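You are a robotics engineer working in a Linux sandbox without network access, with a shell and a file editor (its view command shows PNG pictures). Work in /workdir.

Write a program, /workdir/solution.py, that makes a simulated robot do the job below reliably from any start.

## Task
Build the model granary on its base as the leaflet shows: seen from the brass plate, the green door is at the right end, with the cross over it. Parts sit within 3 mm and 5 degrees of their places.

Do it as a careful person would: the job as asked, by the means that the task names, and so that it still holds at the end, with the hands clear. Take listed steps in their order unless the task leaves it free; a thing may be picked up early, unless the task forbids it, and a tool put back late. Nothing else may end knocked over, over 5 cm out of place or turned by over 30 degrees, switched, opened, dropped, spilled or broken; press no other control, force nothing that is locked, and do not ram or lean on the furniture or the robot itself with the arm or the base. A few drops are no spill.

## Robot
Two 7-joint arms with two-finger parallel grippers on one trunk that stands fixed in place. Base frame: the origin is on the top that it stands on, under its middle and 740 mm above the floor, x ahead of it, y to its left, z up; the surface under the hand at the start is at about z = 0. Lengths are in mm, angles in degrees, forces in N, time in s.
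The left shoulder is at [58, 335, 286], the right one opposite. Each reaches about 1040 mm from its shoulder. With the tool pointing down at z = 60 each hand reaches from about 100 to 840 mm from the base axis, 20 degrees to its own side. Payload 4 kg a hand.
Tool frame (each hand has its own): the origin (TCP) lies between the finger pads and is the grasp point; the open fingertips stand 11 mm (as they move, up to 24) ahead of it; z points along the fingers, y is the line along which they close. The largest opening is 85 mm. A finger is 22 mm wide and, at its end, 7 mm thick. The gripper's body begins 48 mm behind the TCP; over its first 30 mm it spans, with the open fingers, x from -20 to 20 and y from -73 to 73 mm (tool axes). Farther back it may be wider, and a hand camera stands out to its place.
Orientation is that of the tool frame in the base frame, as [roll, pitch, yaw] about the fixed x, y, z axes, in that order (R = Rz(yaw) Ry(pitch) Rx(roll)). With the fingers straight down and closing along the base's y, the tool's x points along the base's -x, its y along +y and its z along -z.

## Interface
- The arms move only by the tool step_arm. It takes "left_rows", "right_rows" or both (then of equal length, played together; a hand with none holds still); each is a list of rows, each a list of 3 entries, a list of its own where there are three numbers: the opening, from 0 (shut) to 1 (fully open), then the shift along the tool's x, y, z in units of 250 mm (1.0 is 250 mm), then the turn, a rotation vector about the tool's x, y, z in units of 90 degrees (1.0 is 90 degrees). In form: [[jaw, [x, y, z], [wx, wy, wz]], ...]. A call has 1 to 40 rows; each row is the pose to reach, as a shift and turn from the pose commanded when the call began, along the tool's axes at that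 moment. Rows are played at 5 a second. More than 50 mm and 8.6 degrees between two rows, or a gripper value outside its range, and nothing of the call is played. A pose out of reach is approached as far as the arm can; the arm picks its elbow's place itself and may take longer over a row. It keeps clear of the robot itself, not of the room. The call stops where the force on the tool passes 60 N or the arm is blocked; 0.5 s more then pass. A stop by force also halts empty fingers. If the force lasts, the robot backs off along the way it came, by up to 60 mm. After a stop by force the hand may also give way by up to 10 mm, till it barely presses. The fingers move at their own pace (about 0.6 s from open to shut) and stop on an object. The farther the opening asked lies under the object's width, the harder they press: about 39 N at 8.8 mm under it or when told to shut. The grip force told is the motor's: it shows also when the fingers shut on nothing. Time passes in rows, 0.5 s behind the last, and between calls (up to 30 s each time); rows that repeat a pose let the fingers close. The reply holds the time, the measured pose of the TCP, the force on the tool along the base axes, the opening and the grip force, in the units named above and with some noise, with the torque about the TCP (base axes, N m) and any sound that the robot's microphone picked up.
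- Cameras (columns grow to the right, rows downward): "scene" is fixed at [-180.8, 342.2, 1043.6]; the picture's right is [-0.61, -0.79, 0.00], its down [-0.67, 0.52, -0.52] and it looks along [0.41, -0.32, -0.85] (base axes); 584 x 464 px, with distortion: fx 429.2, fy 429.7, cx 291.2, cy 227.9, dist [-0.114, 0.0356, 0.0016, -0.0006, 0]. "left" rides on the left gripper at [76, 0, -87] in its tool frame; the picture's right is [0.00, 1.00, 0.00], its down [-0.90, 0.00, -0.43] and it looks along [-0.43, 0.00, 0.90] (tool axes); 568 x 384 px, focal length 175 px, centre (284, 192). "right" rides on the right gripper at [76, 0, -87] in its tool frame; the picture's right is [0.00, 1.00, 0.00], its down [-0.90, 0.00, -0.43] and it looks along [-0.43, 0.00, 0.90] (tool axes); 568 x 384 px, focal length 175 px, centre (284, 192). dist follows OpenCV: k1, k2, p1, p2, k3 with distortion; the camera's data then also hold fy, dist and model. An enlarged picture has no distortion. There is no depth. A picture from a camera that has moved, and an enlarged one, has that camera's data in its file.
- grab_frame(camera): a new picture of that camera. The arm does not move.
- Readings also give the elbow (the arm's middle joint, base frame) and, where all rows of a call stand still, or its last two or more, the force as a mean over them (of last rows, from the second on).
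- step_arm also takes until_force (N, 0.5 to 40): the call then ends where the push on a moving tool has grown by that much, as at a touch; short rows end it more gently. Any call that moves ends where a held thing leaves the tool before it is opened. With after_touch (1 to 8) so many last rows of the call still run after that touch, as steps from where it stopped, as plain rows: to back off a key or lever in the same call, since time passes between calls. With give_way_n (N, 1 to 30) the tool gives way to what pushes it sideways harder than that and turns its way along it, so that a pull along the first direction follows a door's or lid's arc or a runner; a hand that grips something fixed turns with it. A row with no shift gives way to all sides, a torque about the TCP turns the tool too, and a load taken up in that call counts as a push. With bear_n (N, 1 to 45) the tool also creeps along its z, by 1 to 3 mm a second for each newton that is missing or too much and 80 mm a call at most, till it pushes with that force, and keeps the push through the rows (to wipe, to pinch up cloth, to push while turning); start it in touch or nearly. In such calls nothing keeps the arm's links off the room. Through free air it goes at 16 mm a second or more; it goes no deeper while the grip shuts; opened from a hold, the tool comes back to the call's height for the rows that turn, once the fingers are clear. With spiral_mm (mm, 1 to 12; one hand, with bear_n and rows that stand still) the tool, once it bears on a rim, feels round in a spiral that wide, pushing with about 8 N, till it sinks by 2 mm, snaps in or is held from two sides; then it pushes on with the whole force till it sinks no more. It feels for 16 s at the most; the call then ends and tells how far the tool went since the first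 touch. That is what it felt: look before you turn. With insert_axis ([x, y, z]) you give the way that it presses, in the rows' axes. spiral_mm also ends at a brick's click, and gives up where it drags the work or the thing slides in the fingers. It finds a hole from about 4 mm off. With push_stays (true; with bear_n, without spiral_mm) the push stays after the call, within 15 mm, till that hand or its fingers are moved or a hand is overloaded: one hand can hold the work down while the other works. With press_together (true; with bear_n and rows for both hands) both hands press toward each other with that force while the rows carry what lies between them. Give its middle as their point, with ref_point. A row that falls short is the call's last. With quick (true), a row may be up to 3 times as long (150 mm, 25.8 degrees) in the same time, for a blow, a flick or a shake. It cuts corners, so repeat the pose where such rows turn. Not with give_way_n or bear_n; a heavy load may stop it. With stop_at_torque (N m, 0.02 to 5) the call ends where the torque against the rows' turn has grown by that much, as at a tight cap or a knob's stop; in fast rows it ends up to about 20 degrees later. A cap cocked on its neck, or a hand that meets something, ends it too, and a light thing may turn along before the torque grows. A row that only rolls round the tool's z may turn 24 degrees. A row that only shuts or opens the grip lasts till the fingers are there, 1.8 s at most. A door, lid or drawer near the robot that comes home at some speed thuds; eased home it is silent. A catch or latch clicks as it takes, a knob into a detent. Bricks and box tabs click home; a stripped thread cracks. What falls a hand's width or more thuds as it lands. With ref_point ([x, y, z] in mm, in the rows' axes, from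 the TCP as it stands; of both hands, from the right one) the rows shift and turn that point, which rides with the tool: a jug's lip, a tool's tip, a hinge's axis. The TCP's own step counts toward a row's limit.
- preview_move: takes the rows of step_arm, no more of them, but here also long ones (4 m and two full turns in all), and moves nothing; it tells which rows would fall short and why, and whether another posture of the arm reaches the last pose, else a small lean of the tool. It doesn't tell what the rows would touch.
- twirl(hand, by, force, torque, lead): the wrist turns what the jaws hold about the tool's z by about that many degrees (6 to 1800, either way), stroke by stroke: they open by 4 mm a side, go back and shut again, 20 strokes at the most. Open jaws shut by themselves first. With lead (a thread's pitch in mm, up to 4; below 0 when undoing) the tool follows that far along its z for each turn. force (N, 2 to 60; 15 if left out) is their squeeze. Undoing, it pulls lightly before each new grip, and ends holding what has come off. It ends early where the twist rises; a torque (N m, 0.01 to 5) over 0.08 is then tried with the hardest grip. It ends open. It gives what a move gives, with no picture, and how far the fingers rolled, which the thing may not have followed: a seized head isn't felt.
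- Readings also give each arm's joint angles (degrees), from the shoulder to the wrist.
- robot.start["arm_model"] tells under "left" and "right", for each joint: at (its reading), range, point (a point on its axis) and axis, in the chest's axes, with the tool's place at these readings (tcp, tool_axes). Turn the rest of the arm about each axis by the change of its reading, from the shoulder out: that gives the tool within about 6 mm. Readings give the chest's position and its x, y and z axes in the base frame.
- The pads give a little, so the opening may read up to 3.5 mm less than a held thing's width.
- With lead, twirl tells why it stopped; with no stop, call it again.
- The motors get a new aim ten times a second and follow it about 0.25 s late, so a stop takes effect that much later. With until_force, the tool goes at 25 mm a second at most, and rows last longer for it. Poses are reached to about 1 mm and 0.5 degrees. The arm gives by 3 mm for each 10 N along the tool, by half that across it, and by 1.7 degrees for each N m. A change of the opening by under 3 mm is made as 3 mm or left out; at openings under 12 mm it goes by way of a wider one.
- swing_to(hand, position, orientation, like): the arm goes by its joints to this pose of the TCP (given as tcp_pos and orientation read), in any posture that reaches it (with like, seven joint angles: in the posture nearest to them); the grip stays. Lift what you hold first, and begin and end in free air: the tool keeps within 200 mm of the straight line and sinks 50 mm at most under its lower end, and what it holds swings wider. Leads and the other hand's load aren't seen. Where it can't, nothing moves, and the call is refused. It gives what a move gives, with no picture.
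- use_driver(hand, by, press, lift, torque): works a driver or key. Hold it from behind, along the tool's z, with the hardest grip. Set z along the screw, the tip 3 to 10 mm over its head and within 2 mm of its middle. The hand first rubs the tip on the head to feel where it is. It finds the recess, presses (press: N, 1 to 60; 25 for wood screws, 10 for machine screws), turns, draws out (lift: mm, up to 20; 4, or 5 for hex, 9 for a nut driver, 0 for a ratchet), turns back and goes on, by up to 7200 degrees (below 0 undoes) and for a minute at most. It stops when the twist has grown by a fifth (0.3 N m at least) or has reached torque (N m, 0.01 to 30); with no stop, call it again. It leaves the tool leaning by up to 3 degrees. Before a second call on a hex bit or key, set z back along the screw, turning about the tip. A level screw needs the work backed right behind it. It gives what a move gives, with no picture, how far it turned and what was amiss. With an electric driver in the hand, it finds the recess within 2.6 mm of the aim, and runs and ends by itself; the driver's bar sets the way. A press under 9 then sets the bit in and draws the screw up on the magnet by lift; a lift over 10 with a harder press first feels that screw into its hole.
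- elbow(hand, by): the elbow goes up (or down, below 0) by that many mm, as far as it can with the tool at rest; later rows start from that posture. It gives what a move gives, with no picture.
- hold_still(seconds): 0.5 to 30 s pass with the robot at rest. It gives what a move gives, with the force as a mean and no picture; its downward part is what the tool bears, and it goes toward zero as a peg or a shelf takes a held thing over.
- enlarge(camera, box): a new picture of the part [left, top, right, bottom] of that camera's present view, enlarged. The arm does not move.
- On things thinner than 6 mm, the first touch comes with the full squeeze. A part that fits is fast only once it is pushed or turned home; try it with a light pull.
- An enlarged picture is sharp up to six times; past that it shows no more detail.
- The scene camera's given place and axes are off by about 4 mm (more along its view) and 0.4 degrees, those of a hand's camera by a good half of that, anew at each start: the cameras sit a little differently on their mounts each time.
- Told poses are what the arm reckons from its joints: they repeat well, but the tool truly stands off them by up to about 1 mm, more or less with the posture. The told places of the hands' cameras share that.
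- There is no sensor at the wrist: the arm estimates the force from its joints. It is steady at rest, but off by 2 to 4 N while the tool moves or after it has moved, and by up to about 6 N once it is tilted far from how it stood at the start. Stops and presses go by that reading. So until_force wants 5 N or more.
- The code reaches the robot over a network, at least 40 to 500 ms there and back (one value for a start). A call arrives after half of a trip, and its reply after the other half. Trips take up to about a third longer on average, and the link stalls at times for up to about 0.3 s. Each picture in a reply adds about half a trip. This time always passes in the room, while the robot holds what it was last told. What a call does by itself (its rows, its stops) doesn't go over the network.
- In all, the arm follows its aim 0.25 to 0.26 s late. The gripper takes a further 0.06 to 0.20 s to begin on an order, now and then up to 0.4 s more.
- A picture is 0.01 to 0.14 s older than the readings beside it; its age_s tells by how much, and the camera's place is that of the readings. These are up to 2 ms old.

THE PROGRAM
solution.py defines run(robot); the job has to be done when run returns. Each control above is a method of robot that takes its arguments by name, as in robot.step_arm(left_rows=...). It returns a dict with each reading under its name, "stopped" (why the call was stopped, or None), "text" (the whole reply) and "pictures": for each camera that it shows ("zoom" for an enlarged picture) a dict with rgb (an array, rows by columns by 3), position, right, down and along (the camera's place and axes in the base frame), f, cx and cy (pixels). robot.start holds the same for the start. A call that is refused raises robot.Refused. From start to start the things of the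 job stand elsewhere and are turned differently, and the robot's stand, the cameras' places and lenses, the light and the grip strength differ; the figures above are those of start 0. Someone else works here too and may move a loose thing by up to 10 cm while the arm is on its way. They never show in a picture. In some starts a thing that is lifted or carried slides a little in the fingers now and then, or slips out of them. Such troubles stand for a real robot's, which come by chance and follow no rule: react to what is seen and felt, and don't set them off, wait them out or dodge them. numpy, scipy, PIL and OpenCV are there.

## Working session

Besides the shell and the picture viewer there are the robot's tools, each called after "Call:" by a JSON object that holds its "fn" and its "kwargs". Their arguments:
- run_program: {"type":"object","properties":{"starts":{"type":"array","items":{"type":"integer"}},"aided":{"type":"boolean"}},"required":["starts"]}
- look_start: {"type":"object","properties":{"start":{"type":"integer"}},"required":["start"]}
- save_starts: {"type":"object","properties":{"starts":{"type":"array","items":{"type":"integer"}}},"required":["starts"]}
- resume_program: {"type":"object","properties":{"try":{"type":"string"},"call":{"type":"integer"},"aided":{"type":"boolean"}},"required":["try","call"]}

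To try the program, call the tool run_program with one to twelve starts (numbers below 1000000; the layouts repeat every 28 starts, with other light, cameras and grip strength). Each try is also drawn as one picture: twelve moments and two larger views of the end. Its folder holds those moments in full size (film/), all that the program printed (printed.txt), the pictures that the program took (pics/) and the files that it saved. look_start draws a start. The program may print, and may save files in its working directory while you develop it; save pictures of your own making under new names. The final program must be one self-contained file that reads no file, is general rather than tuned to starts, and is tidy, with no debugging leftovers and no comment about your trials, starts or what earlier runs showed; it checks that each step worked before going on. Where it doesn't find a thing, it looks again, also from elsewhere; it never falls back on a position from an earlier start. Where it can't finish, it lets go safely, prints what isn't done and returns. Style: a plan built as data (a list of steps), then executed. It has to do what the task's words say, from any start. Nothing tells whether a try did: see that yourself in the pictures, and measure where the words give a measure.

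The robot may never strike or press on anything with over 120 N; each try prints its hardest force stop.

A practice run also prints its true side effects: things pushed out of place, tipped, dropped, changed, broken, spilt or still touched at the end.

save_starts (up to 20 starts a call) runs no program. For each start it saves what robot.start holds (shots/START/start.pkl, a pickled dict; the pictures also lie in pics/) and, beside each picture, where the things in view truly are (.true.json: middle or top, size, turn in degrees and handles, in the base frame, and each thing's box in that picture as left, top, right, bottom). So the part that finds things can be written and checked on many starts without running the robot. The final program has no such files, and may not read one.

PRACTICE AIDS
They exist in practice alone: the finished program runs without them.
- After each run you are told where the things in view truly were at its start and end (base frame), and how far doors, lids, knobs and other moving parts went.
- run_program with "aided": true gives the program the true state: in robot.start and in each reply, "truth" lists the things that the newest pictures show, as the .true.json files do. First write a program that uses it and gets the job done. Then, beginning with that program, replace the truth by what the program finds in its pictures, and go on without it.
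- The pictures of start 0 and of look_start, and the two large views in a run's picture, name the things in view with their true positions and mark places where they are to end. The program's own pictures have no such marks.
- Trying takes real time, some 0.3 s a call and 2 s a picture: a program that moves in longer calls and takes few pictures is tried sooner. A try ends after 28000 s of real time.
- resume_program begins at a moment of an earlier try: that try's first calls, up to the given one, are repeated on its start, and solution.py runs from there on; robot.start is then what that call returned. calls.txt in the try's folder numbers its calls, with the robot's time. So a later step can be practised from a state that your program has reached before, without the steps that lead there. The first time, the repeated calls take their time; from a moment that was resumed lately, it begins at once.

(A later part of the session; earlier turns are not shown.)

Call:
{"fn": "run_program", "kwargs": {"starts": [0], "aided": true}}

```text
start 0: the program ran to its end; ended at 69 s after 41 calls; force stops 0; side effects: none; picture: runs/022_start0/film.png
truly, at the start (base frame, mm): granary base middle [363.0, -229.0, 11.0], turned -79.0 degrees; granary pillar middle [488.0, 283.0, 39.0], turned 127.0 degrees; pillar capstone middle [379.0, -24.0, 6.0], turned -75.0 degrees; granary pillar middle [445.0, 216.0, 39.0], turned 11.0 degrees; pillar capstone middle [106.0, 88.0, 6.0], turned -123.0 degrees; granary pillar middle [159.0, -126.0, 39.0], turned 101.0 degrees; pillar capstone middle [261.0, 164.0, 6.0], turned -109.0 degrees; granary pillar middle [209.0, -108.0, 39.0], turned 5.0 degrees; pillar capstone middle [381.0, 266.0, 6.0], turned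 114.0 degrees; granary pillar middle [370.0, 34.0, 39.0], turned 52.0 degrees; pillar capstone middle [346.0, 172.0, 6.0], turned 77.0 degrees; granary pillar middle [215.0, -262.0, 39.0], turned 179.0 degrees; pillar capstone middle [193.0, 309.0, 6.0], turned 24.0 degrees; granary floor middle [243.0, -530.0, 19.0], turned 25.0 degrees; door gable middle [478.0, -477.0, 59.0], turned 86.0 degrees; plain gable middle [474.0, -532.0, 59.0], turned -94.0 degrees
truly, at the end (base frame, mm): granary base middle [363.0, -229.0, 11.0], turned -79.0 degrees; granary pillar middle [488.0, 283.0, 39.0], turned 127.0 degrees; pillar capstone middle [379.0, -24.0, 6.0], turned -75.0 degrees; granary pillar middle [445.0, 216.0, 39.0], turned 11.0 degrees; pillar capstone middle [106.0, 88.0, 6.0], turned -123.0 degrees; granary pillar middle [159.0, -126.0, 39.0], turned 101.0 degrees; pillar capstone middle [261.0, 164.0, 6.0], turned -109.0 degrees; granary pillar middle [209.0, -108.0, 39.0], turned 5.0 degrees; pillar capstone middle [381.0, 266.0, 6.0], turned 114.0 degrees; granary pillar middle [370.0, 34.0, 39.0], turned 52.0 degrees; pillar capstone middle [346.0, 172.0, 6.0], turned 77.0 degrees; granary pillar middle [215.0, -262.0, 39.0], turned 179.0 degrees; pillar capstone middle [193.0, 309.0, 6.0], turned 24.0 degrees; granary floor middle [243.0, -530.0, 19.0], turned 25.0 degrees; door gable middle [478.0, -477.0, 59.0], turned 86.0 degrees; plain gable middle [474.0, -532.0, 59.0], turned -94.0 degrees
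tray None [-3.  -0.7  0.4] went (np.float64(22.146830272697205), np.float64(0.15962821207499125)) [ 9.73 -0.09  0.    0.    0.   -4.71]
gable rack no pose
wall rack None [-1.5 -1.2 -0.6] went (np.float64(21.390628665056244), np.float64(0.14622596713720454)) [ 9.9  13.14  0.    0.    0.    0.4 ]
```

```bash
cd /workdir; ls; wc -l src/*.py
```

```text
bak
build.sh
core.py
dev.py
devlog.py
devtail.py
dg.py
e1.py
e10.py
e11.py
e12.py
e2.py
e3.py
e4.py
e5.py
e6.py
e7.py
e8.py
e9.py
ed.py
emb.py
ev.py
fake.py
geo.py
lay
lg.sh
lib0.py
m1.py
m2.py
m3.py
m4.py
m5.py
map.py
mk.sh
mklay.py
mont.py
mountL0.pkl
mountR0.pkl
pics
rs.py
runs
sf.py
shots
sim.py
solution.py
src
start0
t1.py
t10.py
t11.py
t12.py
t13.py
t14.py
t15.py
t16.py
t2.py
t20.py
t21.py
t3.py
t30.py
t31.py
t32.py
t33.py
t34.py
t35.py
t4.py
t5.py
t6.py
t7.py
t8.py
t9.py
ts.py
v
  221 src/a_geom.py
   30 src/b_grip.py
  116 src/c_parts.py
  206 src/d_fit.py
   48 src/e_table.py
  200 src/f_arm.py
  144 src/g_find.py
  314 src/h_cell.py
  161 src/i_plan.py
   25 src/j_steps.py
  345 src/k_build.py
 1810 total
```

```bash
cd /workdir; cat src/a_geom.py src/b_grip.py src/c_parts.py
```

```text
"""Build the model granary on its base, as its leaflet shows.

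The hand cameras survey the table, and every thing is found by matching its known shape.  Each part
is then measured, picked up, measured again in the hand beside its seat, lowered by feel and checked.
Lengths are in mm and angles in degrees; a pose is a 4 x 4 matrix in the robot's base frame.
"""
import contextlib
import functools
import itertools
from collections import namedtuple

import cv2
import numpy as np
from scipy import ndimage
from scipy.spatial import ConvexHull, cKDTree
from scipy.spatial.distance import cdist
from scipy.spatial.transform import Rotation

UP = np.array([0.0, 0.0, 1.0])
DOWN = np.diag([-1.0, 1.0, -1.0, 1.0])


class Trouble(Exception):
    """A step did not work."""


class Lost(Trouble):
    """A thing is not where it was last seen."""

    def __init__(self, thing, how="is not where it was"):
        super().__init__(f"the {thing.kind.name} {how}")
        self.thing = thing


# ---------------------------------------------------------------- poses

def shift(x=0.0, y=0.0, z=0.0):
    pose = np.eye(4)
    pose[:3, 3] = x, y, z
    return pose


def turn(x=0.0, y=0.0, z=0.0):
    """The pose turned by a rotation vector."""
    pose = np.eye(4)
    pose[:3, :3] = Rotation.from_rotvec([x, y, z], degrees=True).as_matrix()
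    return pose


def inverse(pose):
    back = np.eye(4)
    back[:3, :3] = pose[:3, :3].T
    back[:3, 3] = -pose[:3, 3] @ pose[:3, :3]
    return back


def carry(pose, points):
    return np.asarray(points, float) @ pose[:3, :3].T + pose[:3, 3]


def nudge(pose, move):
    """The pose shifted by move[:3] and turned about its own origin by move[3:], in base axes."""
    moved = turn(*move[3:]) @ pose
    moved[:3, 3] = pose[:3, 3] + move[:3]
    return moved


def offset(start, end):
    """The move that nudges one pose into another."""
    spin = Rotation.from_matrix(end[:3, :3] @ start[:3, :3].T).as_rotvec(degrees=True)
    return np.concatenate([end[:3, 3] - start[:3, 3], spin])


def apart(start, end):
    """Distance and angle between two poses."""
    move = offset(start, end)
    return np.linalg.norm(move[:3]), np.linalg.norm(move[3:])


def unit(vectors):
    return vectors / (np.linalg.norm(vectors, axis=-1, keepdims=True) + 1e-12)


def bearing(vector):
    return np.degrees(np.arctan2(vector[1], vector[0]))


def wrap(angle):
    return (angle + 180.0) % 360.0 - 180.0


# ---------------------------------------------------------------- shapes

def box(x, y, z):
    """Corners of a box; each extent is a pair of bounds or a centred width."""
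    spans = [span if np.ndim(span) else (-span / 2, span / 2) for span in (x, y, z)]
    return np.array(list(itertools.product(*spans)), float)


def oblong(width, depth, z, x=0.0, y=0.0):
    return np.array([[x + a * width / 2, y + b * depth / 2, z] for a, b in ((-1, -1), (1, -1), (1, 1), (-1, 1))])


def circle(diameter, z, x=0.0, y=0.0, sides=24):
    angles = np.arange(sides) * 2 * np.pi / sides
    return np.column_stack([x + diameter / 2 * np.cos(angles), y + diameter / 2 * np.sin(angles), np.full(sides, z)])


def loft(*outlines):
    return np.vstack(outlines)


def slab(x, profile):
    """A (y, z) profile drawn out along x."""
    return np.array([[end, y, z] for end in x for y, z in profile], float)


def mirrored(points, axis):
    return points * np.where(np.arange(3) == axis, -1, 1)


class Solid:
    """A convex piece, as its face planes and the edges between them."""

    def __init__(self, corners):
        hull = ConvexHull(corners)
        self.corners = hull.points[hull.vertices]
        self.planes = np.unique(hull.equations.round(5) + 0.0, axis=0)
        self.triangles = hull.points[hull.simplices]
        self.edges = []
        for face, others in enumerate(hull.neighbors):
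            for k, other in enumerate(others):
                normals = hull.equations[[face, other], :3]
                if other > face and normals[0] @ normals[1] < 0.99999:
                    self.edges.append([*hull.points[np.delete(hull.simplices[face], k)], *normals])
        self.edges = np.array(self.edges)


class Shape:
    """Convex pieces, and marks: outlines of holes and panels, each with the normal of its face."""

    def __init__(self, pieces, marks=()):
        self.solids = [Solid(piece) for piece in pieces]
        self.corners = np.vstack([solid.corners for solid in self.solids])
        self.centre = (self.corners.min(0) + self.corners.max(0)) / 2
        self.radius = np.linalg.norm(self.corners - self.centre, axis=1).max()
        edges = [edge for solid in self.solids for edge in solid.edges]
        edges += [[a, b, normal, normal] for outline, normal in marks for a, b in zip(outline, np.roll(outline, 1, 0))]
        self.edges = np.array(edges, float)
        planes = np.vstack([solid.planes for solid in self.solids])
        self.normals, self.levels = planes[:, :3], planes[:, 3:]
        self.runs = [slice(*run) for run in itertools.pairwise(np.cumsum([0] + [len(solid.planes) for solid in self.solids]))]
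        self._skins = {}

    def distance(self, points):
        """At most the distance to the surface; below zero inside."""
        heights = self.normals @ points.T + self.levels
        return np.min([heights[run].max(0) for run in self.runs], axis=0)

    def blocks(self, eye, points):
        """Which of the points this shape hides from the eye."""
        slope = self.normals @ (points - eye).T
        reach = -(self.normals @ eye[:, None] + self.levels + 0.15) / np.where(np.abs(slope) < 1e-9, 1e-9, slope)
        enter, leave = np.where(slope <= -1e-9, np.maximum(reach, 0.0), 0.0), np.where(slope > -1e-9, np.minimum(reach, 1.0), 1.0)
        return np.any([enter[run].max(0) < leave[run].min(0) for run in self.runs], axis=0)

    def skin(self, spacing):
        """Points spread over the surface."""
        if spacing not in self._skins:
            points = []
            for a, b, c in np.vstack([solid.triangles for solid in self.solids]):
                steps = int(np.ceil(max(np.linalg.norm(side) for side in (b - a, c - a, c - b)) * 2 / spacing))
                i, j = np.triu_indices(steps + 1)
                points.append(a + np.outer(i, b - a) / steps + np.outer(steps - j, c - a) / steps)
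            points = np.vstack([self.corners] + points)
            first = np.unique(np.round(points / spacing), axis=0, return_index=True)[1]
            self._skins[spacing] = points[np.union1d(first, np.arange(len(self.corners)))]
        return self._skins[spacing]


Body = namedtuple("Body", "shape pose")


def lowest(body):
    return carry(body.pose, body.shape.corners)[:, 2].min()


def strut(start, end, diameter):
    """A round bar between two points."""
    across = unit(np.cross(end - start, [0.1, 0.2, 1.0]))
    ring = circle(diameter, 0.0, sides=8)[:, :2] @ [across, np.cross(unit(end - start), across)]
    return loft(start + ring, end + ring)


def spheres(bodies):
    """The middles and radii of spheres round the bodies."""
    middles = [pose[:3, :3] @ shape.centre + pose[:3, 3] for shape, pose in bodies]
    return np.reshape(middles, (-1, 3)), np.array([shape.radius for shape, _ in bodies])


def hidden(eye, points, bodies):
    """Which of the points the bodies hide from the eye."""
    covered = np.zeros(len(points), bool)
    middles, radii = spheres(bodies)
    along = (middles - eye) @ unit(points - eye).T
    nearest = np.clip(along, 0.0, np.linalg.norm(points - eye, axis=1))
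    near = nearest * (2 * along - nearest) > (((middles - eye) ** 2).sum(1) - radii ** 2)[:, None]
    for k in np.flatnonzero(near.any(1)):
        doubtful, back = near[k] & ~covered, inverse(bodies[k].pose)
        covered[doubtful] = bodies[k].shape.blocks(carry(back, eye), carry(back, points[doubtful]))
    return covered


def clearance(points, bodies, enough):
    """How near the points come to the bodies, if that is less than enough."""
    middles, radii = spheres(bodies)
    near = cdist(middles, points) < radii[:, None] + max(enough, 0.0)
    gaps = [bodies[k].shape.distance(carry(inverse(bodies[k].pose), points[near[k]])).min() for k in np.flatnonzero(near.any(1))]
    return min([enough] + gaps)


# ---------------------------------------------------------------- the gripper

OPENING = 85.0
WRIST = 309.5
_grippers = {}


def fingertip(width):
    """How far the fingertips stand ahead of the TCP at an opening."""
    return 24.2 - 57.15 + np.sqrt(57.15 ** 2 - (width / 2 - 5.3) ** 2)


def gripper(width):
    """The hand's shape at an opening, as (fingers, everything behind them)."""
    width = round(2 * width) / 2
    if width not in _grippers:
        y, z = width / 2, fingertip(width)
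        finger = [box(22, (y, y + 7.5), (z - 37.5, z)), box(16, (y + 7.5, y + 14.5), (z - 40, z - 7))]
        linkage = slab((-19.5, 19.5), [(y + 1, z - 39), (y + 17, z - 38), (y + 34, z - 47), (73, -70), (70, -96), (8, -80)])
        hand = [linkage, mirrored(linkage, 1), box(40, 84, (-95, -47)),
                loft(circle(80, -85, sides=10), circle(80, -230, sides=10)),
                loft(circle(80, -230, sides=10), circle(110, -300, sides=10), circle(100, -360, sides=10)),
                box((-57, -30), 34, (-123, -81)), box((35, 80), 96, (-176, -135))]
        _grippers[width] = Shape(finger + [mirrored(piece, 1) for piece in finger]), Shape(hand)
    return _grippers[width]


CAMERA_CASE = Shape([box((38, 98), 28, (-125, -80))])


# ---------------------------------------------------------------- the kit

Grip = namedtuple("Grip", "point heading width depths asides", defaults=[(0, -4, 4, -7.5, 7.5)])
Grasp = namedtuple("Grasp", "tool width cost")
GAP, RACK_DEPTH = 13.0, 12.0


class Kind:
    """A sort of thing: its shape and paint, how many turns about z look alike, where fingers can take it,
    how else it may rest, and what it carries at the start."""

    def __init__(self, name, shape, paint, turns, grips=(), rests=(), cargo=()):
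        self.name, self.shape, self.paint, self.grips, self.cargo = name, shape, paint, grips, cargo
        self.small = shape.radius < 50.0
        self.regrasp = 8.0 if turns > 2 else 20.0 if self.small else 1000.0
        self.symmetries = np.array([turn(z=360.0 * k / turns) for k in range(turns)])
        self.rests = [shift(z=-carry(rest, shape.corners)[:, 2].min()) @ rest for rest in (np.eye(4), *rests)]

    def grasps(self):
        """Tool poses in the thing's frame: each grip, from either side, tilted about the line of closing."""
        skin, found = self.shape.skin(1.5 if self.small else 3.0), []
        skin = np.vstack([skin] + [carry(place, part.shape.skin(3.0)) for part, place in self.cargo])
        sides = (-90, 90) if len(self.symmetries) == 1 else (-90,)
        steepest = 140 if len(self.rests) > 1 else 90
        for rank, grip in enumerate(self.grips):
            for side, tilt, depth, aside in itertools.product(sides, range(-steepest, steepest + 1, 10), grip.depths, grip.asides):
                tips = shift(*grip.point) @ turn(z=grip.heading + side) @ DOWN @ turn(y=tilt) @ shift(aside, 0.0, depth)
                x, y, z = carry(inverse(tips), skin).T
                width = 2 * np.abs(y[(np.abs(x) < 12.5) & (z < 1.5) & (z > -39.0)]).max()
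                if width < grip.width + 2.0:
                    tool = tips @ shift(z=-fingertip(width))
                    hand = [Body(gripper(width)[1], tool)] + [Body(shape, tool) for shape in gripper(width + GAP)]
                    if clearance(skin, hand, 2.0) >= 2.0:
                        cost = (tilt / 30) ** 2 + (aside / 6) ** 2 + 0.7 * grip.depths.index(depth) + 0.4 * rank
                        found.append(Grasp(tool, width, cost))
        return found


def gable_shape(panels):
    slope = 28.0 / 47.0
    inner = [(-34.5, 0), (34.5, 0), (34.5, 94 - 34.5 * slope), (0, 94), (-34.5, 94 - 34.5 * slope)]
    rib = box((-8, -2.7), (41.75, 47), (0, 66.5))
    pieces = [slab((-2.7, 8), [(-47, 0), (47, 0), (47, 66), (0, 94), (-47, 66)]), slab((-8, -2.7), inner),
              rib, mirrored(rib, 1), box(9.4, 40, (-10, 0))]
    marks = [(np.array([[8.3, y, z] for y, z in ((left, low), (right, low), (right, high), (left, high))]), np.eye(3)[0])
             for left, right, low, high in panels]
    return Shape(pieces, marks)


def finial_shape(*top):
    return Shape([loft(oblong(5, 9, 0), box(8, 12, (1.5, 10.1))), box(16.1, 16.1, (10.1, 18.2)), *top])


SOCKETS = [(x, y) for x in (-78.0, 0.0, 78.0) for y in (-29.1, 29.1)]
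ENDS = (103.8, -103.8)
ROOF_SLOPE = slab((-121.4, 121.4), [(0, 40.25), (60.2, 4.65), (58.1, 0), (0, 34.6)])
BALL = loft(*(circle(8.2 * np.cos(a), 50.2 + 4.1 * np.sin(a), sides=12) for a in np.radians(range(-75, 76, 30))))

BASE = Kind("base", Shape([box(270, 140, (0, 22)), box(70, (-70.5, -70), (4, 19))],
                          [(oblong(15, 15, 22, x, y), UP) for x, y in SOCKETS]), "grey", 1)
PILLAR = Kind("pillar", Shape([box(13.5, 13.5, (0, 10.6)), loft(oblong(23.1, 23.1, 10.6), oblong(17.3, 17.3, 56)),
                               loft(circle(5.9, 56, sides=12), circle(5.9, 74, sides=12), circle(2.9, 77, sides=12))]),
              "grey", 4, [Grip((0, 0, 44), 0, 20.0, (14, 7))], [turn(y=angle) for angle in (93.65, 72, 50, 115)])
CAPSTONE = Kind("capstone", Shape([loft(circle(41.5, 0), circle(41.9, 7.55), circle(7.3, 10.5))], [(circle(7.3, 10.55, sides=12), UP)]),
                "grey", 24, [Grip((0, 0, 4.4), 0, 41.5, (3.2, 2.2, 1.2), (0, -4, 4, -7, 7, -9, 9))])
FLOOR = Kind("floor", Shape([box(232, 100, (0, 12)), box(47, 25, (12, 36.5))],
                            [(circle(8.2, 12, x, y, 12), UP) for x, y in SOCKETS] + [(oblong(10.4, 41, 12, x), UP) for x in ENDS]),
             "grey", 2, [Grip((0, 0, 24), 90, 25.0, (9, 5)), Grip((0, 0, 24), 0, 47.0, (9, 5))])
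GABLE_GRIPS = [Grip((0, 0, 72), 0, 16.0, (14,)), Grip((0, 22, 62), 0, 16.0, (12,)), Grip((0, -22, 62), 0, 16.0, (12,))]
DOOR_GABLE = Kind("door gable", gable_shape([(-18, 18, 3.5, 59)]), "grey", 1, GABLE_GRIPS)
PLAIN_GABLE = Kind("plain gable", gable_shape([]), "grey", 1, GABLE_GRIPS)
WALL = Kind("wall", Shape([box(199.3, 6.1, (0, 64.5))]), "red", 2, [Grip((x, 0, 54), 90, 6.1, (14, 6)) for x in (0, 35, -35, 70, -70)])
ROOF = Kind("roof", Shape([ROOF_SLOPE, mirrored(ROOF_SLOPE, 1), box(186.5, 13.8, (35, 51.2))]
                          + [box((x - 10.4, x + 10.4), 20.85, (35, 57.25)) for x in ENDS],
                          [(oblong(8.95, 12.9, 57.25, x), UP) for x in ENDS]), "red", 2, [Grip((0, 0, 45), 90, 13.8, (5, 3))])
CROSS = Kind("cross", finial_shape(box(7.9, 7.9, (18.2, 60)), box(7.9, 34, (40.1, 47))), "grey", 2,
             [Grip((0, 0, 44), 0, 7.9, (14, 4)), Grip((0, 0, 43.5), 90, 34.0, (9, 3))], [turn(y=angle) for angle in (95, 72, 50)])
PINNACLE = Kind("pinnacle", finial_shape(loft(box(14.1, 14.1, (18.2, 27.2)), oblong(4.8, 4.8, 47)), BALL), "grey", 2,
                [Grip((0, 0, 18), heading, 16.1, (5, 2)) for heading in (0, 90)], [turn(y=angle) for angle in (97, 72, 50)])
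GABLE_RACK = Kind("gable rack", Shape([box(210, 70, (0, 16.6))], [(oblong(9, 13, 16.6, x), UP) for x in (-82, 82)]), "wood", 2,
                  [Grip((x, 0, 10), 90, 70.0, (6, 2)) for x in (92, 75)], cargo=[(PLAIN_GABLE, turn(z=yaw) @ shift(28, 0, 16.6)) for yaw in (0, 180)])
WALL_RACK = Kind("wall rack", Shape([box(221.3, 70.6, (0, 16.4))]), "wood", 2,
                 [Grip((x, 0, 10), 90, 70.6, (6, 2)) for x in (102,)], cargo=[(WALL, shift(0, y, 6.7)) for y in (-20, 20)])
TRAY = Kind("tray", Shape([box(149.5, 93, (0, 16.4))]), "wood", 2)
LEAFLET = Kind("leaflet", Shape([slab((-212.5, 212.5), [(-95, 0), (95, 0), (0, 283)])]), "grey", 2)
MAST = Shape([loft(circle(96, 0, sides=12), circle(96, 100, sides=12)), box((-110, 84), 70, (98, 125)),
              loft(circle(46, 125, sides=8), circle(46, 700, -60, sides=8))])


Panel = namedtuple("Panel", "name inner outer normal area hue")


def lattice(xs, ys, zs):
    return np.array(list(itertools.product(xs, ys, zs)), float)


BRASS_PLATE = Panel("brass plate", lattice(range(-28, 29, 8), [-70.6], (9, 11.5, 14)), lattice((-70, -60, -50, 50, 60, 70), [-70.6], (9, 11.5, 14)),
                    np.array([0.0, -1.0, 0.0]), 1050.0, np.array([1.0, 0.0, -1.0]))
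GREEN_DOOR = Panel("green door", lattice([8.4], (-10, -4, 4, 10), range(12, 53, 8)), lattice([8.4], (-38, -30, 30, 38), range(12, 53, 8)),
                   np.array([1.0, 0.0, 0.0]), 2000.0, np.array([-1.0, 1.0, 0.0]))


class Thing:
    """One thing on the table, where it was last seen."""

    def __init__(self, kind, pose):
        self.kind, self.shape, self.pose = kind, kind.shape, pose
        self.place = self.carrier = self.home = None
        self.lost, self.refusals, self.sunk = False, 0, 0.0

    @property
    def body(self):
        return Body(self.shape, self.pose)
```

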